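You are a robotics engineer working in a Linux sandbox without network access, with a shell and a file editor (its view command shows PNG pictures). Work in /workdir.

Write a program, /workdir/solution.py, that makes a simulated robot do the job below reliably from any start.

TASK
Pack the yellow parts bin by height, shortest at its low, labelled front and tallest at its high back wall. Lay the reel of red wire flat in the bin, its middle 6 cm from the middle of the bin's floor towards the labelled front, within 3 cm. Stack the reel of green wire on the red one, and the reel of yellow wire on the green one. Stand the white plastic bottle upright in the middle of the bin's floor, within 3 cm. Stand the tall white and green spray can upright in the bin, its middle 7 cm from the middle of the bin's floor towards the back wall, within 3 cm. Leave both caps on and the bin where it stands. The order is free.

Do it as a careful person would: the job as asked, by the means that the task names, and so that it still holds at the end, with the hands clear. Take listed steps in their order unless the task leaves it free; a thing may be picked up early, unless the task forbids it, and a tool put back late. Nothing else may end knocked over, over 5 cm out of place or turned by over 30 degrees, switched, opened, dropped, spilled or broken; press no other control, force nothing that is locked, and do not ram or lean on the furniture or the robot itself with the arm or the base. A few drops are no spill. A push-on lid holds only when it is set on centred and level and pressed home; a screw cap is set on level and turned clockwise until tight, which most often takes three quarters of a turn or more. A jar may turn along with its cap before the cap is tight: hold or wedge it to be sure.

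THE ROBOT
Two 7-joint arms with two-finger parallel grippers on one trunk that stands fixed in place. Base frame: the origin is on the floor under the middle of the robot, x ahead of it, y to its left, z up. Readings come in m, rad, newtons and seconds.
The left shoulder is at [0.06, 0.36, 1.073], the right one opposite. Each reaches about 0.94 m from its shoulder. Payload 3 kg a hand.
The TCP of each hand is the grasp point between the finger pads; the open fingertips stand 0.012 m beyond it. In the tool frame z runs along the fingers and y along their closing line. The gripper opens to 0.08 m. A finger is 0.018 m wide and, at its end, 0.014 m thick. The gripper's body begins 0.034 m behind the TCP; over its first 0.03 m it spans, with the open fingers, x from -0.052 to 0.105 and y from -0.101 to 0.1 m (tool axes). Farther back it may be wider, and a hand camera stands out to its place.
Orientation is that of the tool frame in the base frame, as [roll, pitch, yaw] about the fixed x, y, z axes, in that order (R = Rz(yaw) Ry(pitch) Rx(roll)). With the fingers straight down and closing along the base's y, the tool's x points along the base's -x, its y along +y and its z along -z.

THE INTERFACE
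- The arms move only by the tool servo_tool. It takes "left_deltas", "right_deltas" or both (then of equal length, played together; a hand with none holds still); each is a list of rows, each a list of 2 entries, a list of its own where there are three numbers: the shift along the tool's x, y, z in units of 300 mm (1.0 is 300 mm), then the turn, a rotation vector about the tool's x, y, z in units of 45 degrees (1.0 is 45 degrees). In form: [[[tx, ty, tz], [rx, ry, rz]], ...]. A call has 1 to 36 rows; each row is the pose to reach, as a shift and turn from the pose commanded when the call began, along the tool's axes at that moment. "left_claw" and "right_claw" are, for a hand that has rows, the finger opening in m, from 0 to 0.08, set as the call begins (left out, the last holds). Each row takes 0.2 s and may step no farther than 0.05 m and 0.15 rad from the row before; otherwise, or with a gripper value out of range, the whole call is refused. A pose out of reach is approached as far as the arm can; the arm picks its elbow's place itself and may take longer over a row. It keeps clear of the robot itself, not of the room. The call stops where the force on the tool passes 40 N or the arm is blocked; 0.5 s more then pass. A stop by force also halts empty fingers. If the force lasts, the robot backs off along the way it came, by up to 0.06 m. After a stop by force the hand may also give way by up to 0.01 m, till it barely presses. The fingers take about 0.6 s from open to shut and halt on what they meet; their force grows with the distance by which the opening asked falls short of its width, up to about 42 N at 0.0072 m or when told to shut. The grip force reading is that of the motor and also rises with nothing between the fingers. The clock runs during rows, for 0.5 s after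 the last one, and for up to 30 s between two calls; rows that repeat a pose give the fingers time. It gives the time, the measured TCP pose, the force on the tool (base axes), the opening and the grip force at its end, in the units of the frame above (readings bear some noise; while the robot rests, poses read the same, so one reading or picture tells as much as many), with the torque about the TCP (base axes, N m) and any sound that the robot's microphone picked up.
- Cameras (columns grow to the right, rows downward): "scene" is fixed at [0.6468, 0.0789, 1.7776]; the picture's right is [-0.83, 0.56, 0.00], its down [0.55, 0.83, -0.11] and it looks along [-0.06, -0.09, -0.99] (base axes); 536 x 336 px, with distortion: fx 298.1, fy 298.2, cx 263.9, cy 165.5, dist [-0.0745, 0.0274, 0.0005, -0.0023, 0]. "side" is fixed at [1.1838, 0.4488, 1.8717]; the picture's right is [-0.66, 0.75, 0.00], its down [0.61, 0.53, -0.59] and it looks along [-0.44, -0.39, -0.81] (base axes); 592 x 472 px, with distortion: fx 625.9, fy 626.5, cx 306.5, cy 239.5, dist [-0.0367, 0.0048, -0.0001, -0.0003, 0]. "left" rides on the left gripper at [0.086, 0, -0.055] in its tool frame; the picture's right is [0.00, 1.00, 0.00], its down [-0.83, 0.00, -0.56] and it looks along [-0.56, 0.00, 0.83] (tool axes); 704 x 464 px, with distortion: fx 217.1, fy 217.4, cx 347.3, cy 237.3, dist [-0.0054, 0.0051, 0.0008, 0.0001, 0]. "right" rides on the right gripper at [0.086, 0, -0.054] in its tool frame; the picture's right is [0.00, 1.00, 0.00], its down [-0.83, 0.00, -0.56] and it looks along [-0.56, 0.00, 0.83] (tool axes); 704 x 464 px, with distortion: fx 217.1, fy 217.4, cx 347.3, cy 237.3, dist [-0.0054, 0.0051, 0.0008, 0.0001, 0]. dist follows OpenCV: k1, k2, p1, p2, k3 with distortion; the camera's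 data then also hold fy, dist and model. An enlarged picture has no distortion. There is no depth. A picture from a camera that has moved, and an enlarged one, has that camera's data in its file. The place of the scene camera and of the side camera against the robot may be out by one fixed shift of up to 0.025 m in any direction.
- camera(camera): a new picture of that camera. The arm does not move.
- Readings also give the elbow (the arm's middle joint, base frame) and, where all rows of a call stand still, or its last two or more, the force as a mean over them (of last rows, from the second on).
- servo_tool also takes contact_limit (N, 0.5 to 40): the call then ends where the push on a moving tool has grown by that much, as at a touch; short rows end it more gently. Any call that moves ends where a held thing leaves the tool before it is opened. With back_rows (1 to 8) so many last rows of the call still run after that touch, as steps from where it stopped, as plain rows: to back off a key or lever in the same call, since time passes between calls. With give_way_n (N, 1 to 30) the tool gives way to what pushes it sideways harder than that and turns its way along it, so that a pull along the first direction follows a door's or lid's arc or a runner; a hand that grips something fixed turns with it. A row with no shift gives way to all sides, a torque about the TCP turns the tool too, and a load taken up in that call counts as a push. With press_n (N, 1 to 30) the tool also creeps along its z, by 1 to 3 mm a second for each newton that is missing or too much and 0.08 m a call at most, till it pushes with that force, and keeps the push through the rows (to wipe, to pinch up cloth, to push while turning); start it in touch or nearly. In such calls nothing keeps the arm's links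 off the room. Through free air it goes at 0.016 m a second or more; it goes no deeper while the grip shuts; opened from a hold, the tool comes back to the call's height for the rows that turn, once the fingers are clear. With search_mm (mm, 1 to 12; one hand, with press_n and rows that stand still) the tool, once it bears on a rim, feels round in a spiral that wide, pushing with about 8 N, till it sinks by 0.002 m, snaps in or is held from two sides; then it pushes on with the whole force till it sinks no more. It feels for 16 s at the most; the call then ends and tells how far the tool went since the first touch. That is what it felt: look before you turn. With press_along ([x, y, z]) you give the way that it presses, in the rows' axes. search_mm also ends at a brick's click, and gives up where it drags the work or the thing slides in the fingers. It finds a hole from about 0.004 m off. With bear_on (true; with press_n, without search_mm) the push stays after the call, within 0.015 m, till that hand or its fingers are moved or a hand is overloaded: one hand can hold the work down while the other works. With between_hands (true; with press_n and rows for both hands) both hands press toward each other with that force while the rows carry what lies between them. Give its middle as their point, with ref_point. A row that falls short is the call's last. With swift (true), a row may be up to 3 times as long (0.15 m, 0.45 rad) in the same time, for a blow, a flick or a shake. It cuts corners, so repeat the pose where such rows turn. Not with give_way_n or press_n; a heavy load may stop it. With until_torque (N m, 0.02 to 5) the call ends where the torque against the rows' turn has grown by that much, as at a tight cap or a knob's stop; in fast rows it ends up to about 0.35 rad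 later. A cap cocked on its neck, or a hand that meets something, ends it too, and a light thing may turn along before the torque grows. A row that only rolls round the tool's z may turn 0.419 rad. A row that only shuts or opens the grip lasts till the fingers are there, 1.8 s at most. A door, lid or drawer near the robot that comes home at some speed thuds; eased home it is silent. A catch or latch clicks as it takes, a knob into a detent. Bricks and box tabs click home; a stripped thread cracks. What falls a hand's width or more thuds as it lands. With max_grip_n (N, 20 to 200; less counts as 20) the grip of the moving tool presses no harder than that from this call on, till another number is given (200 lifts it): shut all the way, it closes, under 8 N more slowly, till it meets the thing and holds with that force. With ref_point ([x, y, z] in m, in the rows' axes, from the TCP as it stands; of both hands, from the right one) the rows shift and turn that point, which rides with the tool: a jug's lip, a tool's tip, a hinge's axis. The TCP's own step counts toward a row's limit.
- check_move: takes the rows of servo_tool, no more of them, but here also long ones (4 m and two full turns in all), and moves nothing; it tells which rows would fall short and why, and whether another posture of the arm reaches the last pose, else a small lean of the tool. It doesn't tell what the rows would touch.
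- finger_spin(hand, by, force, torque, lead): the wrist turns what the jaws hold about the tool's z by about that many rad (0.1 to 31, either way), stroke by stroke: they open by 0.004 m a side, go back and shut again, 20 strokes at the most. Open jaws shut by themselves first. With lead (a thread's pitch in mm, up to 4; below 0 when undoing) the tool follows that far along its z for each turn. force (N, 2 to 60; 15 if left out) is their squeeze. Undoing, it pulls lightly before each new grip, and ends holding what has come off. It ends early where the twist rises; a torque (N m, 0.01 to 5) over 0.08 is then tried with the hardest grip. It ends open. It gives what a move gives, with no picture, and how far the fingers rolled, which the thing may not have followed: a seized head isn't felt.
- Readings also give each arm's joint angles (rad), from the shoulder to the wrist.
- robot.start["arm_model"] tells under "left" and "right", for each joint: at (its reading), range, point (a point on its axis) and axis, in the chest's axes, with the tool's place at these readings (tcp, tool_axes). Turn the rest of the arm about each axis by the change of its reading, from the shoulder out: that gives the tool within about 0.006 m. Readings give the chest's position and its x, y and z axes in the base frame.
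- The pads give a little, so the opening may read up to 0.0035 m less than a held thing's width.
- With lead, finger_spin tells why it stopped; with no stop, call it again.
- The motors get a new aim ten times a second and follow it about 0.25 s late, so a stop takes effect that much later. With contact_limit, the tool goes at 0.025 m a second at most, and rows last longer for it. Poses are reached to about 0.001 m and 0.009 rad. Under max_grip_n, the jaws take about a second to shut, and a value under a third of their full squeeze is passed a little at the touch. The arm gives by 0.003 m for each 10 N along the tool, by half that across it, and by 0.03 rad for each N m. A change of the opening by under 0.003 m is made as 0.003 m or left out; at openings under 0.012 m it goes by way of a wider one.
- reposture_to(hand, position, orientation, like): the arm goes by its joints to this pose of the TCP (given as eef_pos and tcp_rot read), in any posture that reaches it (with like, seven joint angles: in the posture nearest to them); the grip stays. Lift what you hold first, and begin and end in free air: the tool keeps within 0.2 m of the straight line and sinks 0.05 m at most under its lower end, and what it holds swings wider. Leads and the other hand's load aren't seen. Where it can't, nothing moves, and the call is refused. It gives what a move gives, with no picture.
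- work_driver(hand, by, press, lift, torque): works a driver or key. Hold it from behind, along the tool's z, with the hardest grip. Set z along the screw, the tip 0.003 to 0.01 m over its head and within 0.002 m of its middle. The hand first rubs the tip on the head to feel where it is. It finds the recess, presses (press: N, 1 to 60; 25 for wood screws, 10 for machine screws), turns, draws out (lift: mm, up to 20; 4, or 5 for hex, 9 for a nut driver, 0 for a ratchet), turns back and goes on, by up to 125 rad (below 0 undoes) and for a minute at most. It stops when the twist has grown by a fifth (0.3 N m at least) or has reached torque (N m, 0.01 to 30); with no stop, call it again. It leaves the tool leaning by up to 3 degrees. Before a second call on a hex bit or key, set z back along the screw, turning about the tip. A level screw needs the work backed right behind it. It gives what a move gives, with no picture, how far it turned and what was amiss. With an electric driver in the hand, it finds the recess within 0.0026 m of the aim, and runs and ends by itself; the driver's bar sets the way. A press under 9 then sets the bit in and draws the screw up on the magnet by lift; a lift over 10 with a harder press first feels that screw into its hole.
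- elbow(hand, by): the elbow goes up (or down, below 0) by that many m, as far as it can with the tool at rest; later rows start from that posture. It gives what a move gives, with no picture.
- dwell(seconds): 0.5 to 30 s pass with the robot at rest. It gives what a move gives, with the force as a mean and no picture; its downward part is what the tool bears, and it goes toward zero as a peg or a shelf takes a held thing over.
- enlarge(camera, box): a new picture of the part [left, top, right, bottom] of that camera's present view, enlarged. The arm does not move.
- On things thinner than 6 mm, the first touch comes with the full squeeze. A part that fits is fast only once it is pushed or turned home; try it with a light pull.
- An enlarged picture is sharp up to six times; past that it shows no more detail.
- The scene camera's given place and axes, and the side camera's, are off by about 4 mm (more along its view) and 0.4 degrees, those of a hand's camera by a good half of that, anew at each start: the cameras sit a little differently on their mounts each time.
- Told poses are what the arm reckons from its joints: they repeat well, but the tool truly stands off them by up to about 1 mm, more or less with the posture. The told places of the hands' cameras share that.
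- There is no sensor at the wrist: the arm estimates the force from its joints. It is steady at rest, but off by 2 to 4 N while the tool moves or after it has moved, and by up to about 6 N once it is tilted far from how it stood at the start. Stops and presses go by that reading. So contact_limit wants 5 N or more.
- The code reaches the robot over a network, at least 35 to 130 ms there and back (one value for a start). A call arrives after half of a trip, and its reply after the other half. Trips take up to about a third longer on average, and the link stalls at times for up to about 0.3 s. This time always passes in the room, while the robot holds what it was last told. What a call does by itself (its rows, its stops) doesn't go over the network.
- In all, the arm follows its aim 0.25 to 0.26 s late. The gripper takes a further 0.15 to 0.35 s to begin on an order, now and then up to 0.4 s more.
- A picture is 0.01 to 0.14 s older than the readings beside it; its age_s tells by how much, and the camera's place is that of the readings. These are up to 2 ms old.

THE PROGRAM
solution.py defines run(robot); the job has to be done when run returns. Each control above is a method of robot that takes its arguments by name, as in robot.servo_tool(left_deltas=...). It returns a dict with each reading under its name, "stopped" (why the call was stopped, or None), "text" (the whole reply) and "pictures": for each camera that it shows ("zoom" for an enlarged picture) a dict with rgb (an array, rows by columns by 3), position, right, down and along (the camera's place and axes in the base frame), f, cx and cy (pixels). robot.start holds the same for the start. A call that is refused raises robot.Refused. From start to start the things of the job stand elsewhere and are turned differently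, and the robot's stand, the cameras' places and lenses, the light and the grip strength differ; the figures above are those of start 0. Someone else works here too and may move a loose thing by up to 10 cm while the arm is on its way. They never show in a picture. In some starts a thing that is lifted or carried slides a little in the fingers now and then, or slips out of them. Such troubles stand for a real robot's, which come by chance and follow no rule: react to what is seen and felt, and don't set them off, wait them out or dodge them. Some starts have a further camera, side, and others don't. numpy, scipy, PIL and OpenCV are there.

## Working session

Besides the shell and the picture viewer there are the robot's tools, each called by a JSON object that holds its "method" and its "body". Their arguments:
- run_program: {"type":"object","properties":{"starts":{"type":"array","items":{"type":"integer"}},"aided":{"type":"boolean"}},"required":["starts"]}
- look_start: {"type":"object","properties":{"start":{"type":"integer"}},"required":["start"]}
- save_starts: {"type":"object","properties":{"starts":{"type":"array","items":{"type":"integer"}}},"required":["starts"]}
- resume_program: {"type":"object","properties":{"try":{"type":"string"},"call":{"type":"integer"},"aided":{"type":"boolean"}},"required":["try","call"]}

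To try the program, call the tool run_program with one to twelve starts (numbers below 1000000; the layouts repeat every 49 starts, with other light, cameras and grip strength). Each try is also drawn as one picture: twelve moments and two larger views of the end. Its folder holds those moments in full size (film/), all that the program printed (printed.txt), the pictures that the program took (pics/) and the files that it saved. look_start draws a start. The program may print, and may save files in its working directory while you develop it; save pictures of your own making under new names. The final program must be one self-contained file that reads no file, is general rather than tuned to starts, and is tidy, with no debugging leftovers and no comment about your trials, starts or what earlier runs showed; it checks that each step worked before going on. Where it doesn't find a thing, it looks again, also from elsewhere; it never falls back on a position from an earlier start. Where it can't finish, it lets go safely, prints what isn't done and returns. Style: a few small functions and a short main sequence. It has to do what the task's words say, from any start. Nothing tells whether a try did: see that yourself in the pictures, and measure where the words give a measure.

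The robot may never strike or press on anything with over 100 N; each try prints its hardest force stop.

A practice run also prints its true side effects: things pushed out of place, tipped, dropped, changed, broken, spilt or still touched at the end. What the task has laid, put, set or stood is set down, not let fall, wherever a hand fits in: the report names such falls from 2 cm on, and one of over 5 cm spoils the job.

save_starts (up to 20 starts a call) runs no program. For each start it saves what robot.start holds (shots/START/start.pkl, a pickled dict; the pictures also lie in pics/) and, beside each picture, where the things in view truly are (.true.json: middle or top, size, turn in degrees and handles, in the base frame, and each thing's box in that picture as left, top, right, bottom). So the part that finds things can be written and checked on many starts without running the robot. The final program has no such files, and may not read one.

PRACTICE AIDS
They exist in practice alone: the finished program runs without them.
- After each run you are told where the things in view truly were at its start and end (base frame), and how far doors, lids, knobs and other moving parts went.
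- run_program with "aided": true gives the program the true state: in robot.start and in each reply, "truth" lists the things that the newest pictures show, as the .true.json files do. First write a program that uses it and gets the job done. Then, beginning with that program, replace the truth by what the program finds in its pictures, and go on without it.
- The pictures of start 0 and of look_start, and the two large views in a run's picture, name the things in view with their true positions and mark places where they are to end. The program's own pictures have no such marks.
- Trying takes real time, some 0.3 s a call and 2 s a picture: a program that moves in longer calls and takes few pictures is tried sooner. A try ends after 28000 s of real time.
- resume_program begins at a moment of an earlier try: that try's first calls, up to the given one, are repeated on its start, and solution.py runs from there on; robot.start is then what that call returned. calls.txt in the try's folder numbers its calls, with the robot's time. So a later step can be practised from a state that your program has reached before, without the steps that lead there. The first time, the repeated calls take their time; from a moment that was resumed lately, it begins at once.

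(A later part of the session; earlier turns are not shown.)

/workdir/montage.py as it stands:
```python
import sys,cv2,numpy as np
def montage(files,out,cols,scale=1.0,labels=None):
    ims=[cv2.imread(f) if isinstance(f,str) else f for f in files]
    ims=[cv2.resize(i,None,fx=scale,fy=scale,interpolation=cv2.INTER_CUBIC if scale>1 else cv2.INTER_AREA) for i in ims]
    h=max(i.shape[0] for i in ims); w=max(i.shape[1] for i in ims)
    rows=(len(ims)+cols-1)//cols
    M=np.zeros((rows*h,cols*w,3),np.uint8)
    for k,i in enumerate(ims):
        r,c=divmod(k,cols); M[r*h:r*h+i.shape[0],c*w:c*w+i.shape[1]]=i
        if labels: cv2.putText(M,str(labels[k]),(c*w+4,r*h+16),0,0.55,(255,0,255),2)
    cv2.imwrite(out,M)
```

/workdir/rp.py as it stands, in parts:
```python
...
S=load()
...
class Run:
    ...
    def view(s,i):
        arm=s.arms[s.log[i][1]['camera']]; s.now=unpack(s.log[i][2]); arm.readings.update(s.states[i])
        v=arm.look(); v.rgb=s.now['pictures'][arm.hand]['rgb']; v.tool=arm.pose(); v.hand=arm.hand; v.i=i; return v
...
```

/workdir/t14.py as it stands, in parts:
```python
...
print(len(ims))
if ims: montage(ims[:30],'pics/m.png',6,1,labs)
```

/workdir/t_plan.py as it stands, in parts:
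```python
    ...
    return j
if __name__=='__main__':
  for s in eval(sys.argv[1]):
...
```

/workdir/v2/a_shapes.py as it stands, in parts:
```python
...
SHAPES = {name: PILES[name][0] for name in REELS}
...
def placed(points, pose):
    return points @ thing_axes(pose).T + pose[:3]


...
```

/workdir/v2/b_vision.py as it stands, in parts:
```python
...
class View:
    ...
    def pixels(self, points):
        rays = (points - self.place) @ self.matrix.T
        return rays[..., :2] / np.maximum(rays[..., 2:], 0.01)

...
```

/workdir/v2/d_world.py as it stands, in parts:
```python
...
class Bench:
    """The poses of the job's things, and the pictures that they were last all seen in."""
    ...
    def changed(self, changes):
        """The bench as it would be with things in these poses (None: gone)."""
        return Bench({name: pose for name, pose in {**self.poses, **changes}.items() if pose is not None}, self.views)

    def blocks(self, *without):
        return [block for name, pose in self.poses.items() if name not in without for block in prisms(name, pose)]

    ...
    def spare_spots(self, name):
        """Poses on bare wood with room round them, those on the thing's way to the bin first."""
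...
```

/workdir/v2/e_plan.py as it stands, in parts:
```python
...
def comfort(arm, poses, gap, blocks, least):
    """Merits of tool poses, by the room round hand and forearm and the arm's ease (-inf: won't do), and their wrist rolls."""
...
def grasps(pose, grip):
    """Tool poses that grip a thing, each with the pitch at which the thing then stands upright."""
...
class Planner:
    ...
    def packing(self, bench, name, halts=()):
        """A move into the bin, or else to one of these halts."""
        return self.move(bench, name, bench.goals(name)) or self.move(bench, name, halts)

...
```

{"method": "run_program", "body": {"starts": [52,86,59,60,61,62,63,64,65,66,67,68], "aided": true}}

```text
start 52: the program ran to its end; ended at 120 s after 40 calls; force stops 0; side effects: none; picture: runs/011_start52/film.png
truly, at the start (base frame, m): red wire reel middle [0.64, -0.26, 0.772], turned -176.0 degrees; parts bin top [0.696, 0.102, 0.764], turned -34.0 degrees; green wire reel middle [0.622, -0.096, 0.772], turned -22.0 degrees; yellow wire reel middle [0.647, 0.359, 0.772], turned -154.0 degrees; alcohol bottle middle [0.719, -0.189, 0.818], turned -123.0 degrees; activator can middle [0.571, -0.243, 0.837], turned 176.0 degrees; can cap middle [0.571, -0.243, 0.92], turned 176.0 degrees; lid middle [0.719, -0.189, 0.87], turned -123.0 degrees; parts bin middle [0.696, 0.102, 0.822], turned -34.0 degrees; radio aerial middle [0.873, 0.223, 0.859], turned to 0.6 degrees (shut -45.0, open 3.0); motor lead middle [0.897, 0.285, 0.863], turned to -0.0 degrees (shut 0.0, open 60.0); cab door middle [0.891, 0.392, 0.862], turned to 0.0 degrees (shut 0.0, open 65.0); battery socket middle [0.921, 0.257, 0.869], turned to 0.0 degrees (shut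 -25.0, open 0.0); video lead middle [0.949, 0.311, 0.935], turned to 0.0 degrees (shut -50.0, open 50.0); video loom middle [0.937, 0.299, 0.898], turned to -0.0 degrees (shut -25.0, open 25.0); cooling fan middle [0.95, 0.347, 0.946], turned to 0.0 degrees (shut 0.0, open 360.0)
truly, at the end (base frame, m): red wire reel middle [0.741, -0.431, 0.772], turned 88.0 degrees; parts bin top [0.696, 0.102, 0.764], turned -34.0 degrees; green wire reel middle [0.622, -0.096, 0.772], turned -22.0 degrees; yellow wire reel middle [0.647, 0.359, 0.772], turned -154.0 degrees; alcohol bottle middle [0.719, -0.189, 0.818], turned -123.0 degrees; activator can middle [0.571, -0.243, 0.837], turned 176.0 degrees; can cap middle [0.571, -0.243, 0.92], turned 176.0 degrees
truly, parts that move: radio aerial turns from -45 (shut) to 3 (open) degrees: 0.6 at the start, 0.6 to 0.6 on the way, 0.6 at the end; motor lead turns from 0 (shut) to 60 (open) degrees: -0 at the start, -0 to -0 on the way, -0 at the end; cab door turns from 0 (shut) to 65 (open) degrees: 0 at the start, 0 to 0 on the way, 0 at the end; battery socket turns from -25 (shut) to 0 (open) degrees: 0 at the start, 0 to 0 on the way, 0 at the end; video lead turns from -50 (shut) to 50 (open) degrees: 0 at the start, 0 to 0 on the way, 0 at the end; video loom turns from -25 (shut) to 25 (open) degrees: -0 at the start, -0 to -0 on the way, -0 at the end; cooling fan turns from 0 (shut) to 360 (open) degrees: 0 at the start, 0 to 0 on the way, 0 at the end; truck camera turns from 0 (shut) to 48 (open) degrees: -0 at the start, -0 to -0 on the way, -0 at the end
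Stopped: the hand can't get at the red reel
Not done: red reel, green reel, yellow reel, bottle, can

start 86: the program ran to its end; ended at 95 s after 26 calls; force stops 0; side effects: none; picture: runs/011_start86/film.png
truly, at the start (base frame, m): red wire reel middle [0.706, -0.27, 0.772], turned -144.0 degrees; parts bin top [0.743, 0.087, 0.764], turned -118.0 degrees; green wire reel middle [0.689, -0.108, 0.772], turned -118.0 degrees; yellow wire reel middle [0.724, 0.333, 0.772], turned -158.0 degrees; alcohol bottle middle [0.816, -0.127, 0.818], turned -2.0 degrees; activator can middle [0.838, -0.283, 0.837], turned -176.0 degrees; parts bin middle [0.743, 0.087, 0.822], turned -118.0 degrees; lid middle [0.816, -0.127, 0.87], turned -2.0 degrees; radio aerial middle [0.923, 0.223, 0.859], turned to 0.6 degrees (shut -45.0, open 3.0); can cap middle [0.838, -0.283, 0.92], turned -176.0 degrees; motor lead middle [0.947, 0.286, 0.863], turned to -0.0 degrees (shut 0.0, open 60.0); cab door middle [0.941, 0.392, 0.862], turned to 0.0 degrees (shut 0.0, open 65.0); battery socket middle [0.971, 0.257, 0.869], turned to 0.0 degrees (shut -25.0, open 0.0); video lead middle [0.999, 0.311, 0.935], turned to 0.0 degrees (shut -50.0, open 50.0); video loom middle [0.987, 0.299, 0.898], turned to -0.0 degrees (shut -25.0, open 25.0); cooling fan middle [1.0, 0.347, 0.946], turned to 0.0 degrees (shut 0.0, open 360.0)
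truly, at the end (base frame, m): red wire reel middle [0.79, -0.24, 0.772], turned -144.0 degrees; parts bin top [0.743, 0.087, 0.764], turned -118.0 degrees; green wire reel middle [0.689, -0.108, 0.772], turned -118.0 degrees; yellow wire reel middle [0.724, 0.333, 0.772], turned -158.0 degrees; alcohol bottle middle [0.816, -0.127, 0.818], turned -2.0 degrees; activator can middle [0.838, -0.283, 0.837], turned -176.0 degrees
truly, parts that move: radio aerial turns from -45 (shut) to 3 (open) degrees: 0.6 at the start, 0.6 to 0.6 on the way, 0.6 at the end; motor lead turns from 0 (shut) to 60 (open) degrees: -0 at the start, -0 to -0 on the way, -0 at the end; cab door turns from 0 (shut) to 65 (open) degrees: 0 at the start, 0 to 0 on the way, 0 at the end; battery socket turns from -25 (shut) to 0 (open) degrees: 0 at the start, 0 to 0 on the way, 0 at the end; video lead turns from -50 (shut) to 50 (open) degrees: 0 at the start, 0 to 0 on the way, 0 at the end; video loom turns from -25 (shut) to 25 (open) degrees: -0 at the start, -0 to -0 on the way, -0 at the end; cooling fan turns from 0 (shut) to 360 (open) degrees: 0 at the start, 0 to 0 on the way, 0 at the end; rear wheel turns from 0 (shut) to 360 (open) degrees: 0 at the start, 0 to 0 on the way, 0 at the end
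Stopped: the hand can't get at the red reel
Not done: red reel, green reel, yellow reel, bottle, can

start 59: the program ran to its end; ended at 236 s after 106 calls; force stops 0; side effects: none; picture: runs/011_start59/film.png
truly, at the start (base frame, m): red wire reel middle [0.687, -0.327, 0.772], turned 95.0 degrees; parts bin top [0.742, 0.039, 0.764], turned -55.0 degrees; green wire reel middle [0.697, -0.188, 0.772], turned 16.0 degrees; yellow wire reel middle [0.705, 0.282, 0.772], turned 11.0 degrees; alcohol bottle middle [0.83, -0.15, 0.818], turned -90.0 degrees; activator can middle [0.77, -0.316, 0.837], turned -152.0 degrees; parts bin middle [0.742, 0.039, 0.822], turned -55.0 degrees; radio aerial middle [0.923, 0.173, 0.859], turned to 0.6 degrees (shut -45.0, open 3.0); can cap middle [0.77, -0.316, 0.92], turned -152.0 degrees; motor lead middle [0.947, 0.236, 0.863], turned to -0.0 degrees (shut 0.0, open 60.0); battery socket middle [0.971, 0.207, 0.869], turned to 0.0 degrees (shut -25.0, open 0.0); video loom middle [0.987, 0.249, 0.898], turned to -0.0 degrees (shut -25.0, open 25.0); rear wheel middle [0.931, 0.218, 0.796], turned to 0.0 degrees (shut 0.0, open 360.0); video lead middle [0.999, 0.261, 0.935], turned to 0.0 degrees (shut -50.0, open 50.0); cab door middle [0.941, 0.342, 0.862], turned to 0.0 degrees (shut 0.0, open 65.0); cooling fan middle [1.0, 0.297, 0.946], turned to 0.0 degrees (shut 0.0, open 360.0)
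truly, at the end (base frame, m): red wire reel middle [0.692, 0.024, 0.776], turned 170.0 degrees; parts bin top [0.742, 0.039, 0.764], turned -55.0 degrees; green wire reel middle [0.693, 0.028, 0.8], turned -20.0 degrees; yellow wire reel middle [0.692, 0.028, 0.824], turned -25.0 degrees; alcohol bottle middle [0.752, 0.048, 0.822], turned -56.0 degrees; activator can middle [0.804, 0.081, 0.841], turned -128.0 degrees
truly, parts that move: radio aerial turns from -45 (shut) to 3 (open) degrees: 0.6 at the start, 0.6 to 0.6 on the way, 0.6 at the end; motor lead turns from 0 (shut) to 60 (open) degrees: -0 at the start, -0 to -0 on the way, -0 at the end; battery socket turns from -25 (shut) to 0 (open) degrees: 0 at the start, 0 to 0 on the way, 0 at the end; video loom turns from -25 (shut) to 25 (open) degrees: -0 at the start, -0 to -0 on the way, -0 at the end; rear wheel turns from 0 (shut) to 360 (open) degrees: 0 at the start, 0 to 0 on the way, 0 at the end; video lead turns from -50 (shut) to 50 (open) degrees: 0 at the start, 0 to 0 on the way, 0 at the end; cab door turns from 0 (shut) to 65 (open) degrees: 0 at the start, 0 to 0 on the way, 0 at the end; cooling fan turns from 0 (shut) to 360 (open) degrees: 0 at the start, 0 to 0 on the way, 0 at the end
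The bin is packed.

start 60: the program ran to its end; ended at 355 s after 137 calls; force stops 0; side effects: none; picture: runs/011_start60/film.png
truly, at the start (base frame, m): red wire reel middle [0.622, -0.198, 0.772], turned 167.0 degrees; parts bin top [0.71, 0.1, 0.764], turned -90.0 degrees; green wire reel middle [0.64, -0.08, 0.772], turned -90.0 degrees; yellow wire reel middle [0.664, 0.267, 0.772], turned 119.0 degrees; alcohol bottle middle [0.78, -0.1, 0.818], turned -90.0 degrees; activator can middle [0.791, -0.327, 0.837], turned -150.0 degrees; can cap middle [0.791, -0.327, 0.92], turned -150.0 degrees; lid middle [0.78, -0.1, 0.87], turned -90.0 degrees; parts bin middle [0.71, 0.1, 0.822], turned -90.0 degrees; radio aerial middle [0.873, 0.223, 0.859], turned to 0.6 degrees (shut -45.0, open 3.0); motor lead middle [0.897, 0.285, 0.863], turned to -0.0 degrees (shut 0.0, open 60.0); fresh paper towel middle [0.9, -0.27, 0.76], its own corners [[0.852, -0.205, 0.76], [0.839, -0.324, 0.76], [0.948, -0.336, 0.76], [0.961, -0.216, 0.76]], 100% lying open; battery socket middle [0.921, 0.257, 0.869], turned to 0.0 degrees (shut -25.0, open 0.0); video lead middle [0.949, 0.311, 0.935], turned to 0.0 degrees (shut -50.0, open 50.0); video loom middle [0.937, 0.299, 0.898], turned to -0.0 degrees (shut -25.0, open 25.0); cab door middle [0.891, 0.392, 0.862], turned to 0.0 degrees (shut 0.0, open 65.0)
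truly, at the end (base frame, m): red wire reel middle [0.659, 0.084, 0.776], turned -116.0 degrees; parts bin top [0.71, 0.1, 0.764], turned -90.0 degrees; green wire reel middle [0.664, 0.082, 0.8], turned -90.0 degrees; yellow wire reel middle [0.663, 0.079, 0.824], turned -74.0 degrees; alcohol bottle middle [0.718, 0.096, 0.822], turned -91.0 degrees; activator can middle [0.782, 0.098, 0.841], turned -120.0 degrees
truly, parts that move: radio aerial turns from -45 (shut) to 3 (open) degrees: 0.6 at the start, 0.6 to 0.6 on the way, 0.6 at the end; motor lead turns from 0 (shut) to 60 (open) degrees: -0 at the start, -0 to -0 on the way, -0 at the end; battery socket turns from -25 (shut) to 0 (open) degrees: 0 at the start, 0 to 0 on the way, 0 at the end; video lead turns from -50 (shut) to 50 (open) degrees: 0 at the start, 0 to 0 on the way, 0 at the end; video loom turns from -25 (shut) to 25 (open) degrees: -0 at the start, -0 to -0 on the way, -0 at the end; cab door turns from 0 (shut) to 65 (open) degrees: 0 at the start, 0 to 0 on the way, 0 at the end; cooling fan turns from 0 (shut) to 360 (open) degrees: 0 at the start, 0 to 0 on the way, 0 at the end; rear wheel turns from 0 (shut) to 360 (open) degrees: 0 at the start, 0 to 0 on the way, 0 at the end
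The bin is packed.

start 61: the program ran to its end; ended at 207 s after 86 calls; force stops 0; side effects: none; picture: runs/011_start61/film.png
truly, at the start (base frame, m): red wire reel middle [0.677, -0.239, 0.772], turned -141.0 degrees; parts bin top [0.71, 0.05, 0.764], turned -90.0 degrees; green wire reel middle [0.663, -0.114, 0.772], turned 4.0 degrees; yellow wire reel middle [0.676, 0.366, 0.772], turned 86.0 degrees; alcohol bottle middle [0.741, -0.107, 0.818], turned -180.0 degrees; activator can middle [0.608, -0.392, 0.837], turned -153.0 degrees; can cap middle [0.608, -0.392, 0.92], turned -153.0 degrees; lid middle [0.741, -0.107, 0.87], turned 180.0 degrees; parts bin middle [0.71, 0.05, 0.822], turned -90.0 degrees; radio aerial middle [0.873, 0.173, 0.859], turned to 0.6 degrees (shut -45.0, open 3.0); motor lead middle [0.897, 0.236, 0.863], turned to -0.0 degrees (shut 0.0, open 60.0); cab door middle [0.891, 0.342, 0.862], turned to 0.0 degrees (shut 0.0, open 65.0); battery socket middle [0.921, 0.207, 0.869], turned to 0.0 degrees (shut -25.0, open 0.0); rear wheel middle [0.881, 0.218, 0.796], turned to 0.0 degrees (shut 0.0, open 360.0); video loom middle [0.937, 0.249, 0.898], turned to -0.0 degrees (shut -25.0, open 25.0); video lead middle [0.949, 0.261, 0.935], turned to 0.0 degrees (shut -50.0, open 50.0)
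truly, at the end (base frame, m): red wire reel middle [0.662, 0.065, 0.776], turned -130.0 degrees; parts bin top [0.71, 0.05, 0.764], turned -90.0 degrees; green wire reel middle [0.668, 0.068, 0.8], turned 44.0 degrees; yellow wire reel middle [0.663, 0.068, 0.824], turned 17.0 degrees; alcohol bottle middle [0.725, 0.051, 0.822], turned -89.0 degrees; activator can middle [0.783, 0.05, 0.841], turned -122.0 degrees
truly, parts that move: radio aerial turns from -45 (shut) to 3 (open) degrees: 0.6 at the start, 0.6 to 0.6 on the way, 0.6 at the end; motor lead turns from 0 (shut) to 60 (open) degrees: -0 at the start, -0 to -0 on the way, -0 at the end; cab door turns from 0 (shut) to 65 (open) degrees: 0 at the start, 0 to 0 on the way, 0 at the end; battery socket turns from -25 (shut) to 0 (open) degrees: 0 at the start, 0 to 0 on the way, 0 at the end; rear wheel turns from 0 (shut) to 360 (open) degrees: 0 at the start, 0 to 0 on the way, 0 at the end; video loom turns from -25 (shut) to 25 (open) degrees: -0 at the start, -0 to -0 on the way, -0 at the end; video lead turns from -50 (shut) to 50 (open) degrees: 0 at the start, 0 to 0 on the way, 0 at the end; truck camera turns from 0 (shut) to 48 (open) degrees: -0 at the start, -0 to -0 on the way, -0 at the end
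The bin is packed.

start 62: the program ran to its end; ended at 299 s after 127 calls; force stops 0; side effects: none; picture: runs/011_start62/film.png
truly, at the start (base frame, m): red wire reel middle [0.645, -0.313, 0.772], turned 121.0 degrees; parts bin top [0.716, 0.024, 0.764], turned 174.0 degrees; green wire reel middle [0.641, -0.216, 0.772], turned -135.0 degrees; yellow wire reel middle [0.675, 0.27, 0.772], turned -25.0 degrees; alcohol bottle middle [0.794, -0.234, 0.818], turned -7.0 degrees; activator can middle [0.799, -0.338, 0.837], turned 95.0 degrees; radio aerial middle [0.873, 0.123, 0.859], turned to 0.6 degrees (shut -45.0, open 3.0); parts bin middle [0.716, 0.024, 0.822], turned 174.0 degrees; motor lead middle [0.897, 0.185, 0.863], turned to -0.0 degrees (shut 0.0, open 60.0); battery socket middle [0.921, 0.157, 0.869], turned to 0.0 degrees (shut -25.0, open 0.0); video lead middle [0.949, 0.211, 0.935], turned to 0.0 degrees (shut -50.0, open 50.0); video loom middle [0.937, 0.199, 0.898], turned to -0.0 degrees (shut -25.0, open 25.0); cab door middle [0.891, 0.292, 0.862], turned to 0.0 degrees (shut 0.0, open 65.0); cooling fan middle [0.95, 0.247, 0.946], turned to 0.0 degrees (shut 0.0, open 360.0); rear wheel middle [0.882, 0.168, 0.796], turned to 0.0 degrees (shut 0.0, open 360.0); video aerial middle [0.967, 0.248, 0.961], turned to 0.0 degrees (shut -50.0, open 50.0)
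truly, at the end (base frame, m): red wire reel middle [0.733, 0.073, 0.776], turned 158.0 degrees; green wire reel middle [0.733, 0.068, 0.8], turned -131.0 degrees; yellow wire reel middle [0.736, 0.07, 0.824], turned 61.0 degrees; alcohol bottle middle [0.713, 0.013, 0.822], turned -13.0 degrees; activator can middle [0.708, -0.048, 0.841], turned 119.0 degrees
truly, parts that move: radio aerial turns from -45 (shut) to 3 (open) degrees: 0.6 at the start, 0.6 to 0.6 on the way, 0.6 at the end; motor lead turns from 0 (shut) to 60 (open) degrees: -0 at the start, -0 to -0 on the way, -0 at the end; battery socket turns from -25 (shut) to 0 (open) degrees: 0 at the start, 0 to 0 on the way, 0 at the end; video lead turns from -50 (shut) to 50 (open) degrees: 0 at the start, 0 to 0 on the way, 0 at the end; video loom turns from -25 (shut) to 25 (open) degrees: -0 at the start, -0 to -0 on the way, -0 at the end; cab door turns from 0 (shut) to 65 (open) degrees: 0 at the start, 0 to 0 on the way, 0 at the end; cooling fan turns from 0 (shut) to 360 (open) degrees: 0 at the start, 0 to 0 on the way, 0 at the end; rear wheel turns from 0 (shut) to 360 (open) degrees: 0 at the start, 0 to 0 on the way, 0 at the end
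The bin is packed.

start 63: the program ran to its end; ended at 313 s after 165 calls; force stops 0; side effects: none; picture: runs/011_start63/film.png
truly, at the start (base frame, m): red wire reel middle [0.652, -0.239, 0.772], turned -154.0 degrees; parts bin top [0.71, 0.05, 0.764], turned -90.0 degrees; green wire reel middle [0.657, -0.111, 0.772], turned -25.0 degrees; yellow wire reel middle [0.683, 0.366, 0.772], turned -82.0 degrees; alcohol bottle middle [0.754, -0.162, 0.818], turned -25.0 degrees; activator can middle [0.766, -0.237, 0.837], turned 173.0 degrees; can cap middle [0.766, -0.237, 0.92], turned 173.0 degrees; lid middle [0.754, -0.162, 0.87], turned -25.0 degrees; parts bin middle [0.71, 0.05, 0.822], turned -90.0 degrees; fresh paper towel middle [0.9, -0.32, 0.76], its own corners [[0.852, -0.255, 0.76], [0.839, -0.374, 0.76], [0.948, -0.385, 0.76], [0.961, -0.266, 0.76]], 100% lying open; printed bumper middle [0.911, -0.166, 0.778], turned -10.0 degrees; radio aerial middle [0.873, 0.173, 0.859], turned to 0.6 degrees (shut -45.0, open 3.0); motor lead middle [0.897, 0.236, 0.863], turned to -0.0 degrees (shut 0.0, open 60.0); cab door middle [0.891, 0.342, 0.862], turned to 0.0 degrees (shut 0.0, open 65.0); rear wheel middle [0.881, 0.218, 0.796], turned to 0.0 degrees (shut 0.0, open 360.0); battery socket middle [0.921, 0.207, 0.869], turned to 0.0 degrees (shut -25.0, open 0.0)
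truly, at the end (base frame, m): red wire reel middle [0.661, 0.034, 0.776], turned -84.0 degrees; parts bin top [0.71, 0.05, 0.764], turned -90.0 degrees; green wire reel middle [0.667, 0.033, 0.8], turned -35.0 degrees; yellow wire reel middle [0.665, 0.034, 0.824], turned -111.0 degrees; alcohol bottle middle [0.721, 0.047, 0.822], turned 85.0 degrees; activator can middle [0.782, 0.048, 0.841], turned 154.0 degrees
truly, parts that move: radio aerial turns from -45 (shut) to 3 (open) degrees: 0.6 at the start, 0.6 to 0.6 on the way, 0.6 at the end; motor lead turns from 0 (shut) to 60 (open) degrees: -0 at the start, -0 to -0 on the way, -0 at the end; cab door turns from 0 (shut) to 65 (open) degrees: 0 at the start, 0 to 0 on the way, 0 at the end; rear wheel turns from 0 (shut) to 360 (open) degrees: 0 at the start, 0 to 0 on the way, 0 at the end; battery socket turns from -25 (shut) to 0 (open) degrees: 0 at the start, 0 to 0 on the way, 0 at the end; truck camera turns from 0 (shut) to 48 (open) degrees: -0 at the start, -0 to -0 on the way, -0 at the end; cooling fan turns from 0 (shut) to 360 (open) degrees: 0 at the start, 0 to 0 on the way, 0 at the end; video aerial turns from -50 (shut) to 50 (open) degrees: 0 at the start, 0 to 0 on the way, 0 at the end
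The bin is packed.

start 64: the program ran to its end; ended at 281 s after 112 calls; force stops 0; side effects: none; picture: runs/011_start64/film.png
truly, at the start (base frame, m): red wire reel middle [0.635, -0.273, 0.772], turned -74.0 degrees; parts bin top [0.71, 0.05, 0.764], turned -90.0 degrees; green wire reel middle [0.635, -0.154, 0.772], turned 57.0 degrees; yellow wire reel middle [0.675, 0.291, 0.772], turned -176.0 degrees; alcohol bottle middle [0.806, -0.372, 0.818], turned 113.0 degrees; activator can middle [0.793, -0.167, 0.837], turned 100.0 degrees; can cap middle [0.793, -0.167, 0.92], turned 100.0 degrees; lid middle [0.806, -0.372, 0.87], turned 113.0 degrees; parts bin middle [0.71, 0.05, 0.822], turned -90.0 degrees; radio aerial middle [0.873, 0.173, 0.859], turned to 0.6 degrees (shut -45.0, open 3.0); motor lead middle [0.897, 0.236, 0.863], turned to -0.0 degrees (shut 0.0, open 60.0); cab door middle [0.891, 0.342, 0.862], turned to 0.0 degrees (shut 0.0, open 65.0); battery socket middle [0.921, 0.207, 0.869], turned to 0.0 degrees (shut -25.0, open 0.0); rear wheel middle [0.881, 0.218, 0.796], turned to 0.0 degrees (shut 0.0, open 360.0); video loom middle [0.937, 0.249, 0.898], turned to -0.0 degrees (shut -25.0, open 25.0); video lead middle [0.949, 0.261, 0.935], turned to 0.0 degrees (shut -50.0, open 50.0)
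truly, at the end (base frame, m): red wire reel middle [0.66, 0.036, 0.776], turned -133.0 degrees; parts bin top [0.71, 0.05, 0.764], turned -90.0 degrees; green wire reel middle [0.663, 0.037, 0.8], turned 147.0 degrees; yellow wire reel middle [0.66, 0.035, 0.824], turned 164.0 degrees; alcohol bottle middle [0.717, 0.05, 0.822], turned 94.0 degrees; activator can middle [0.781, 0.05, 0.841], turned 111.0 degrees
truly, parts that move: radio aerial turns from -45 (shut) to 3 (open) degrees: 0.6 at the start, 0.6 to 0.6 on the way, 0.6 at the end; motor lead turns from 0 (shut) to 60 (open) degrees: -0 at the start, -0 to -0 on the way, -0 at the end; cab door turns from 0 (shut) to 65 (open) degrees: 0 at the start, 0 to 0 on the way, 0 at the end; battery socket turns from -25 (shut) to 0 (open) degrees: 0 at the start, 0 to 0 on the way, 0 at the end; rear wheel turns from 0 (shut) to 360 (open) degrees: 0 at the start, 0 to 0 on the way, 0 at the end; video loom turns from -25 (shut) to 25 (open) degrees: -0 at the start, -0 to -0 on the way, -0 at the end; video lead turns from -50 (shut) to 50 (open) degrees: 0 at the start, 0 to 0 on the way, 0 at the end; truck camera turns from 0 (shut) to 48 (open) degrees: -0 at the start, -0 to -0 on the way, -0 at the end
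The bin is packed.

start 65: the program ran to its end; ended at 190 s after 75 calls; force stops 0; side effects: none; picture: runs/011_start65/film.png
truly, at the start (base frame, m): red wire reel middle [0.626, -0.214, 0.772], turned 147.0 degrees; parts bin top [0.71, 0.1, 0.764], turned -90.0 degrees; green wire reel middle [0.626, -0.123, 0.772], turned 112.0 degrees; yellow wire reel middle [0.67, 0.272, 0.772], turned 168.0 degrees; alcohol bottle middle [0.749, -0.061, 0.818], turned -30.0 degrees; activator can middle [0.807, -0.417, 0.837], turned -85.0 degrees; parts bin middle [0.71, 0.1, 0.822], turned -90.0 degrees; radio aerial middle [0.873, 0.223, 0.859], turned to 0.6 degrees (shut -45.0, open 3.0); motor lead middle [0.897, 0.285, 0.863], turned to -0.0 degrees (shut 0.0, open 60.0); can cap middle [0.807, -0.417, 0.92], turned -85.0 degrees; cab door middle [0.891, 0.392, 0.862], turned to 0.0 degrees (shut 0.0, open 65.0); lid middle [0.749, -0.061, 0.87], turned -30.0 degrees; video lead middle [0.949, 0.311, 0.935], turned to 0.0 degrees (shut -50.0, open 50.0); battery socket middle [0.921, 0.257, 0.869], turned to 0.0 degrees (shut -25.0, open 0.0); video loom middle [0.937, 0.299, 0.898], turned to -0.0 degrees (shut -25.0, open 25.0); cooling fan middle [0.95, 0.347, 0.946], turned to 0.0 degrees (shut 0.0, open 360.0)
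truly, at the end (base frame, m): red wire reel middle [0.662, 0.085, 0.776], turned 148.0 degrees; parts bin top [0.71, 0.1, 0.764], turned -90.0 degrees; green wire reel middle [0.668, 0.084, 0.8], turned -158.0 degrees; yellow wire reel middle [0.753, 0.245, 0.772], turned -169.0 degrees; alcohol bottle middle [0.749, -0.061, 0.818], turned -30.0 degrees; activator can middle [0.807, -0.417, 0.837], turned -85.0 degrees; can cap middle [0.807, -0.417, 0.92], turned -85.0 degrees
truly, parts that move: radio aerial turns from -45 (shut) to 3 (open) degrees: 0.6 at the start, 0.6 to 0.6 on the way, 0.6 at the end; motor lead turns from 0 (shut) to 60 (open) degrees: -0 at the start, -0 to -0 on the way, -0 at the end; cab door turns from 0 (shut) to 65 (open) degrees: 0 at the start, 0 to 0 on the way, 0 at the end; video lead turns from -50 (shut) to 50 (open) degrees: 0 at the start, 0 to 0 on the way, 0 at the end; battery socket turns from -25 (shut) to 0 (open) degrees: 0 at the start, 0 to 0 on the way, 0 at the end; video loom turns from -25 (shut) to 25 (open) degrees: -0 at the start, -0 to -0 on the way, -0 at the end; cooling fan turns from 0 (shut) to 360 (open) degrees: 0 at the start, 0 to 0 on the way, 0 at the end; rear wheel turns from 0 (shut) to 360 (open) degrees: 0 at the start, 0 to 0 on the way, 0 at the end
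Stopped: the hand can't get at the yellow reel
Not done: yellow reel, bottle, can

start 66: the program ran to its end; ended at 212 s after 74 calls; force stops 0; side effects: alcohol tipped; alcohol was dropped, not set down; picture: runs/011_start66/film.png
truly, at the start (base frame, m): red wire reel middle [0.597, -0.327, 0.772], turned 116.0 degrees; parts bin top [0.643, 0.003, 0.764], turned -40.0 degrees; green wire reel middle [0.573, -0.205, 0.772], turned 137.0 degrees; yellow wire reel middle [0.603, 0.284, 0.772], turned 67.0 degrees; alcohol bottle middle [0.673, -0.235, 0.818], turned -59.0 degrees; activator can middle [0.668, -0.514, 0.837], turned 3.0 degrees; parts bin middle [0.643, 0.003, 0.822], turned -40.0 degrees; lid middle [0.673, -0.235, 0.87], turned -59.0 degrees; radio aerial middle [0.823, 0.123, 0.859], turned to 0.6 degrees (shut -45.0, open 3.0); can cap middle [0.668, -0.514, 0.92], turned 3.0 degrees; motor lead middle [0.847, 0.185, 0.863], turned to -0.0 degrees (shut 0.0, open 60.0); rear wheel middle [0.832, 0.168, 0.796], turned to 0.0 degrees (shut 0.0, open 360.0); cab door middle [0.841, 0.292, 0.862], turned to 0.0 degrees (shut 0.0, open 65.0); battery socket middle [0.871, 0.157, 0.869], turned to 0.0 degrees (shut -25.0, open 0.0); video loom middle [0.887, 0.199, 0.898], turned to -0.0 degrees (shut -25.0, open 25.0); video lead middle [0.899, 0.211, 0.935], turned to 0.0 degrees (shut -50.0, open 50.0)
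truly, at the end (base frame, m): red wire reel middle [0.622, -0.047, 0.776], turned 177.0 degrees; parts bin top [0.643, 0.003, 0.764], turned -40.0 degrees; green wire reel middle [0.627, -0.044, 0.8], turned 81.0 degrees; yellow wire reel middle [0.629, -0.048, 0.824], turned 37.0 degrees; alcohol bottle middle [0.753, -0.185, 0.781], turned -82.0 degrees; activator can middle [0.668, -0.514, 0.837], turned 3.0 degrees; can cap middle [0.668, -0.514, 0.92], turned 3.0 degrees
truly, parts that move: radio aerial turns from -45 (shut) to 3 (open) degrees: 0.6 at the start, 0.6 to 0.6 on the way, 0.6 at the end; motor lead turns from 0 (shut) to 60 (open) degrees: -0 at the start, -0 to -0 on the way, -0 at the end; rear wheel turns from 0 (shut) to 360 (open) degrees: 0 at the start, 0 to 0 on the way, 0 at the end; cab door turns from 0 (shut) to 65 (open) degrees: 0 at the start, 0 to 0 on the way, 0 at the end; battery socket turns from -25 (shut) to 0 (open) degrees: 0 at the start, 0 to 0 on the way, 0 at the end; video loom turns from -25 (shut) to 25 (open) degrees: -0 at the start, -0 to -0 on the way, -0 at the end; video lead turns from -50 (shut) to 50 (open) degrees: 0 at the start, 0 to 0 on the way, 0 at the end; truck camera turns from 0 (shut) to 48 (open) degrees: -0 at the start, -0 to -0 on the way, -0 at the end
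Stopped: the hand can't get at the bottle
Not done: bottle, can

start 67: the program ran to its end; ended at 95 s after 32 calls; force stops 0; side effects: none; picture: runs/011_start67/film.png
truly, at the start (base frame, m): red wire reel middle [0.718, -0.329, 0.772], turned 68.0 degrees; parts bin top [0.76, 0.0, 0.764], turned -90.0 degrees; green wire reel middle [0.695, -0.17, 0.772], turned -112.0 degrees; yellow wire reel middle [0.735, 0.147, 0.772], turned 111.0 degrees; alcohol bottle middle [0.754, -0.42, 0.818], turned -122.0 degrees; activator can middle [0.82, -0.331, 0.837], turned -176.0 degrees; parts bin middle [0.76, 0.0, 0.822], turned -90.0 degrees; lid middle [0.754, -0.42, 0.87], turned -122.0 degrees; can cap middle [0.82, -0.331, 0.92], turned -176.0 degrees; radio aerial middle [0.923, 0.123, 0.859], turned to 0.6 degrees (shut -45.0, open 3.0)
truly, at the end (base frame, m): red wire reel middle [0.709, -0.016, 0.776], turned 16.0 degrees; parts bin top [0.76, 0.0, 0.764], turned -90.0 degrees; green wire reel middle [0.695, -0.17, 0.772], turned -112.0 degrees; yellow wire reel middle [0.735, 0.147, 0.772], turned 111.0 degrees; alcohol bottle middle [0.754, -0.42, 0.818], turned -122.0 degrees; activator can middle [0.82, -0.331, 0.837], turned -176.0 degrees; lid middle [0.754, -0.42, 0.87], turned -122.0 degrees
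truly, parts that move: radio aerial turns from -45 (shut) to 3 (open) degrees: 0.6 at the start, 0.6 to 0.6 on the way, 0.6 at the end; cab door turns from 0 (shut) to 65 (open) degrees: 0 at the start, 0 to 0 on the way, 0 at the end; truck camera turns from 0 (shut) to 48 (open) degrees: -0 at the start, -0 to -0 on the way, -0 at the end; cooling fan turns from 0 (shut) to 360 (open) degrees: 0 at the start, 0 to 0 on the way, 0 at the end; motor lead turns from 0 (shut) to 60 (open) degrees: -0 at the start, -0 to -0 on the way, -0 at the end; video lead turns from -50 (shut) to 50 (open) degrees: 0 at the start, 0 to 0 on the way, 0 at the end; video loom turns from -25 (shut) to 25 (open) degrees: -0 at the start, -0 to -0 on the way, -0 at the end; battery socket turns from -25 (shut) to 0 (open) degrees: 0 at the start, 0 to 0 on the way, 0 at the end
Stopped: the hand can't get at the red reel
Not done: red reel, green reel, yellow reel, bottle, can

start 68: the program ran to its end; ended at 309 s after 146 calls; force stops 0; side effects: none; picture: runs/011_start68/film.png
truly, at the start (base frame, m): red wire reel middle [0.649, -0.24, 0.772], turned -23.0 degrees; parts bin top [0.71, 0.05, 0.764], turned -90.0 degrees; green wire reel middle [0.66, -0.138, 0.772], turned -103.0 degrees; yellow wire reel middle [0.687, 0.268, 0.772], turned -162.0 degrees; alcohol bottle middle [0.766, -0.084, 0.818], turned 28.0 degrees; activator can middle [0.791, -0.221, 0.837], turned -5.0 degrees; can cap middle [0.791, -0.221, 0.92], turned -5.0 degrees; lid middle [0.766, -0.084, 0.87], turned 28.0 degrees; parts bin middle [0.71, 0.05, 0.822], turned -90.0 degrees; radio aerial middle [0.873, 0.173, 0.859], turned to 0.6 degrees (shut -45.0, open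 3.0); motor lead middle [0.897, 0.235, 0.863], turned to -0.0 degrees (shut 0.0, open 60.0); cab door middle [0.891, 0.342, 0.862], turned to 0.0 degrees (shut 0.0, open 65.0); rear wheel middle [0.882, 0.218, 0.796], turned to 0.0 degrees (shut 0.0, open 360.0)
truly, at the end (base frame, m): red wire reel middle [0.661, 0.037, 0.776], turned -52.0 degrees; parts bin top [0.71, 0.05, 0.764], turned -90.0 degrees; green wire reel middle [0.666, 0.036, 0.8], turned -83.0 degrees; yellow wire reel middle [0.663, 0.033, 0.824], turned 178.0 degrees; alcohol bottle middle [0.722, 0.051, 0.822], turned 88.0 degrees; activator can middle [0.784, 0.051, 0.841], turned 15.0 degrees
truly, parts that move: radio aerial turns from -45 (shut) to 3 (open) degrees: 0.6 at the start, 0.6 to 0.6 on the way, 0.6 at the end; motor lead turns from 0 (shut) to 60 (open) degrees: -0 at the start, -0 to -0 on the way, -0 at the end; cab door turns from 0 (shut) to 65 (open) degrees: 0 at the start, 0 to 0 on the way, 0 at the end; rear wheel turns from 0 (shut) to 360 (open) degrees: 0 at the start, 0 to 0 on the way, 0 at the end; truck camera turns from 0 (shut) to 48 (open) degrees: -0 at the start, -0 to -0 on the way, -0 at the end; cooling fan turns from 0 (shut) to 360 (open) degrees: 0 at the start, 0 to 0 on the way, 0 at the end; video aerial turns from -50 (shut) to 50 (open) degrees: 0 at the start, 0 to 0 on the way, 0 at the end; video lead turns from -50 (shut) to 50 (open) degrees: 0 at the start, 0 to 0 on the way, 0 at the end
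The bin is packed.
```

```bash
cd /workdir; for s in 52 86 59 60 62 63 64 65 66 67 68; do echo "== $s"; grep -E 'DONE.*False|left the tool|thud|Error|missing \[.[a-z]|blocked|passed its' -B0 runs/011_start$s/trace.txt | sed -E 's/stopped in row ([0-9]+) \([a-z ]+\):/row \1/; s/; the commanded.*//' | cut -c1-120; done; for s in 52 66 67; do echo == $s; tail -12 runs/011_start$s/trace.txt | grep -E '^(SURV|PLAN)' | cut -c1-170; done
```

```text
== 52
DONE red reel False red -41,62 true [0.741, -0.431, 0.772, 0.0, 178.0]
== 86
DONE red reel False red -85,-29 true [0.79, -0.24, 0.772, 0.0, -54.0]
== 59
DONE can False can 13,-3 true [0.77, -0.316, 0.852, 0.0, -62.0]
== 60
    60 t154 r rows9 [0.757, -0.029, 1.013] gap 0.0000 row 5 the held thing left the tool
--
DONE bottle False bot 14,-49 a-1 true [0.765, -0.052, 0.819, 0.0, 2.0]
--
    83 t223 r rows8 [0.761, -0.033, 1.015] gap 0.0000 row 4 the held thing left the tool
--
DONE bottle False bot 4,-4 a5 true [0.763, -0.048, 0.819, 0.0, -1.0]
== 62
    44 t120 l rows10 [0.694, 0.206, 0.886] gap 0.0000 row 5 the held thing left the tool
--
DONE yellow reel False yel 5,-10 true [0.671, 0.278, 0.772, 0.0, 68.0]
--
DONE yellow reel False yel -16,93 true [0.688, 0.184, 0.772, 0.0, 71.0]
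== 63
DONE bottle False bot 1,-2 a-1 true [0.754, -0.162, 0.819, 0.0, 65.0]
--
DONE bottle False bot 1,-1 a-1 true [0.754, -0.162, 0.819, 0.0, 65.0]
--
DONE bottle False bot 2,-2 a0 true [0.754, -0.162, 0.819, 0.0, 65.0]
--
DONE bottle False bot 2,-1 a-1 true [0.754, -0.162, 0.819, 0.0, 65.0]
== 64
    59 t154 r rows16 [0.79, -0.296, 0.977] gap 0.0000 row 4 the held thing left the tool
--
DONE bottle False bot 5,-29 a8 true [0.799, -0.343, 0.819, 0.0, 193.0]
== 65
    45 t122 l rows21 [0.67, 0.237, 0.893] gap 0.0000 row 5 the held thing left the tool
--
DONE yellow reel False yel -8,12 true [0.679, 0.259, 0.772, 0.0, 265.0]
--
DONE yellow reel False yel -75,14 true [0.753, 0.245, 0.772, 0.0, -79.0]
== 66
    60 t159 r rows10 [0.666, -0.181, 0.993] gap 0.0000 row 4 the held thing left the tool
--
DONE bottle False bot -82,-49,36 a21 tilt 0/90.0 true [0.753, -0.185, 0.782, 90.0, 8.0]
== 67
    18 t59 r rows20 [0.709, -0.015, 0.895] gap 0.0425 row 4 the held thing left the tool
--
DONE red reel False red 7,-312,-4 true [0.709, -0.016, 0.776, 0.0, 106.0]
== 68
DONE bottle False bot 0,-1 a1 true [0.766, -0.084, 0.819, 0.0, 118.0]
--
DONE can False can 5,1 true [0.791, -0.221, 0.852, 0.0, 85.0]
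--
DONE can False can 1,-2 true [0.791, -0.221, 0.852, 0.0, 85.0]
== 52
SURVEY 10s missing [] doubted ((),): red -0,1 tilt 177/0.0 | gre -2,-2 | yel -0,1 | bot 2,0 a-1 | can 0,2 | bin 2,0 a-1
== 66
SURVEY 48s missing [] doubted (('bottle',),): red 0,0 | gre -1,-1 | yel -4,3 | bot 2,0,3 a9 tilt 93/90.0 | can 3,-3 | bin 1,-0 a0
== 67
SURVEY 9s missing [] doubted (('red reel',),): red -0,0 tilt 180/0.0 | gre -2,-2 | yel -3,-1 | bot 3,-1 a-9 | can 4,-0 | bin -0,-1 a0
```

```bash
cd /workdir && cat > t18.py <<'EOF'
from rp import *
def state(name):
    R=Run(name); j=R.job; j.bench=S.Bench(dict(R.worlds[-1]),[R.view(i) for i in R.looks[-5:]]); return R,j,j.bench
def top(b,name,spots,S_=700):
    im=np.full((int(.55*S_),int(1.3*S_),3),255,np.uint8); f=lambda p:(int((.65-p[1])*S_),int((1.0-p[0])*S_))
    X,Y=np.mgrid[1.0:.45:-1/S_,.65:-.65:-1/S_]; v=b.views[0]
    for v in (b.views[0],b.views[1]):
        px=v.pixels(np.stack([X,Y,X*0+.76],-1)).astype(np.float32); w=cv2.remap(v.rgb[:,:,::-1].copy(),px[...,0],px[...,1],1)[:im.shape[0],:im.shape[1]]
        m=(Y*np.sign(v.tool[1])>-.02)[:w.shape[0],:w.shape[1]]; im[:w.shape[0],:w.shape[1]][m]=w[m]
    for n,p in b.poses.items():
        for part in S.SHAPES[n].parts: cv2.polylines(im,[cv2.convexHull(np.array([f(q) for q in S.placed(part,p)]))],True,(255,0,0),1)
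    for k,s in enumerate(spots): cv2.putText(im,str(k),(f(s)[0]-5,f(s)[1]+4),0,.4,(0,0,255),1)
    return im
if __name__=='__main__':
  ims=[]
  for run,name in (('011_start86','red reel'),('011_start65','yellow reel')):
    R,j,b=state(run); spots=b.spare_spots(name); ims.append(top(b,name,spots))
    for gone in ([],['bottle'],['can'],['bottle','can']):
        bb=b.changed(dict.fromkeys(gone)); picks,st=S.grasps(b.poses[name],.013)
        print(run,gone,[(a.hand,{float(p):int(k) for p in np.unique(st) if (k:=np.isfinite(t[st==p]).sum())}) for a in j.arms for t in [S.comfort(a,picks,.069,bb.blocks(name),.004)[0]]])
    print([k for k,s in enumerate(spots[:20]) if j.planner.packing(b.changed({name:s}),name)])
  montage(ims,'pics/m.png',1)
EOF
python t18.py
```

```text
011_start86 [] [('right', {0.84: 1}), ('left', {})]
011_start86 ['bottle'] [('right', {-0.58: 6, -0.35: 2, 0.84: 6}), ('left', {})]
011_start86 ['can'] [('right', {-0.58: 12, -0.35: 15, -0.17: 15, 0.0: 16, 0.17: 16, 0.37: 16, 0.58: 8, 0.84: 8}), ('left', {})]
011_start86 ['bottle', 'can'] [('right', {-0.58: 18, -0.35: 22, -0.17: 29, 0.0: 30, 0.17: 31, 0.37: 23, 0.58: 19, 0.84: 15}), ('left', {})]
[1]
011_start65 [] [('right', {}), ('left', {-0.58: 9, -0.35: 7, -0.17: 7, 0.0: 5, 0.17: 1, 0.58: 8, 0.84: 7})]
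011_start65 ['bottle'] [('right', {}), ('left', {-0.58: 9, -0.35: 7, -0.17: 7, 0.0: 5, 0.17: 1, 0.58: 8, 0.84: 7})]
011_start65 ['can'] [('right', {}), ('left', {-0.58: 9, -0.35: 7, -0.17: 7, 0.0: 5, 0.17: 1, 0.58: 8, 0.84: 7})]
011_start65 ['bottle', 'can'] [('right', {}), ('left', {-0.58: 9, -0.35: 7, -0.17: 7, 0.0: 5, 0.17: 1, 0.58: 8, 0.84: 7})]
[0, 1, 2, 3, 4, 5, 6, 7, 8, 9, 10, 11, 12, 13, 14, 15, 16, 17, 18, 19]
```

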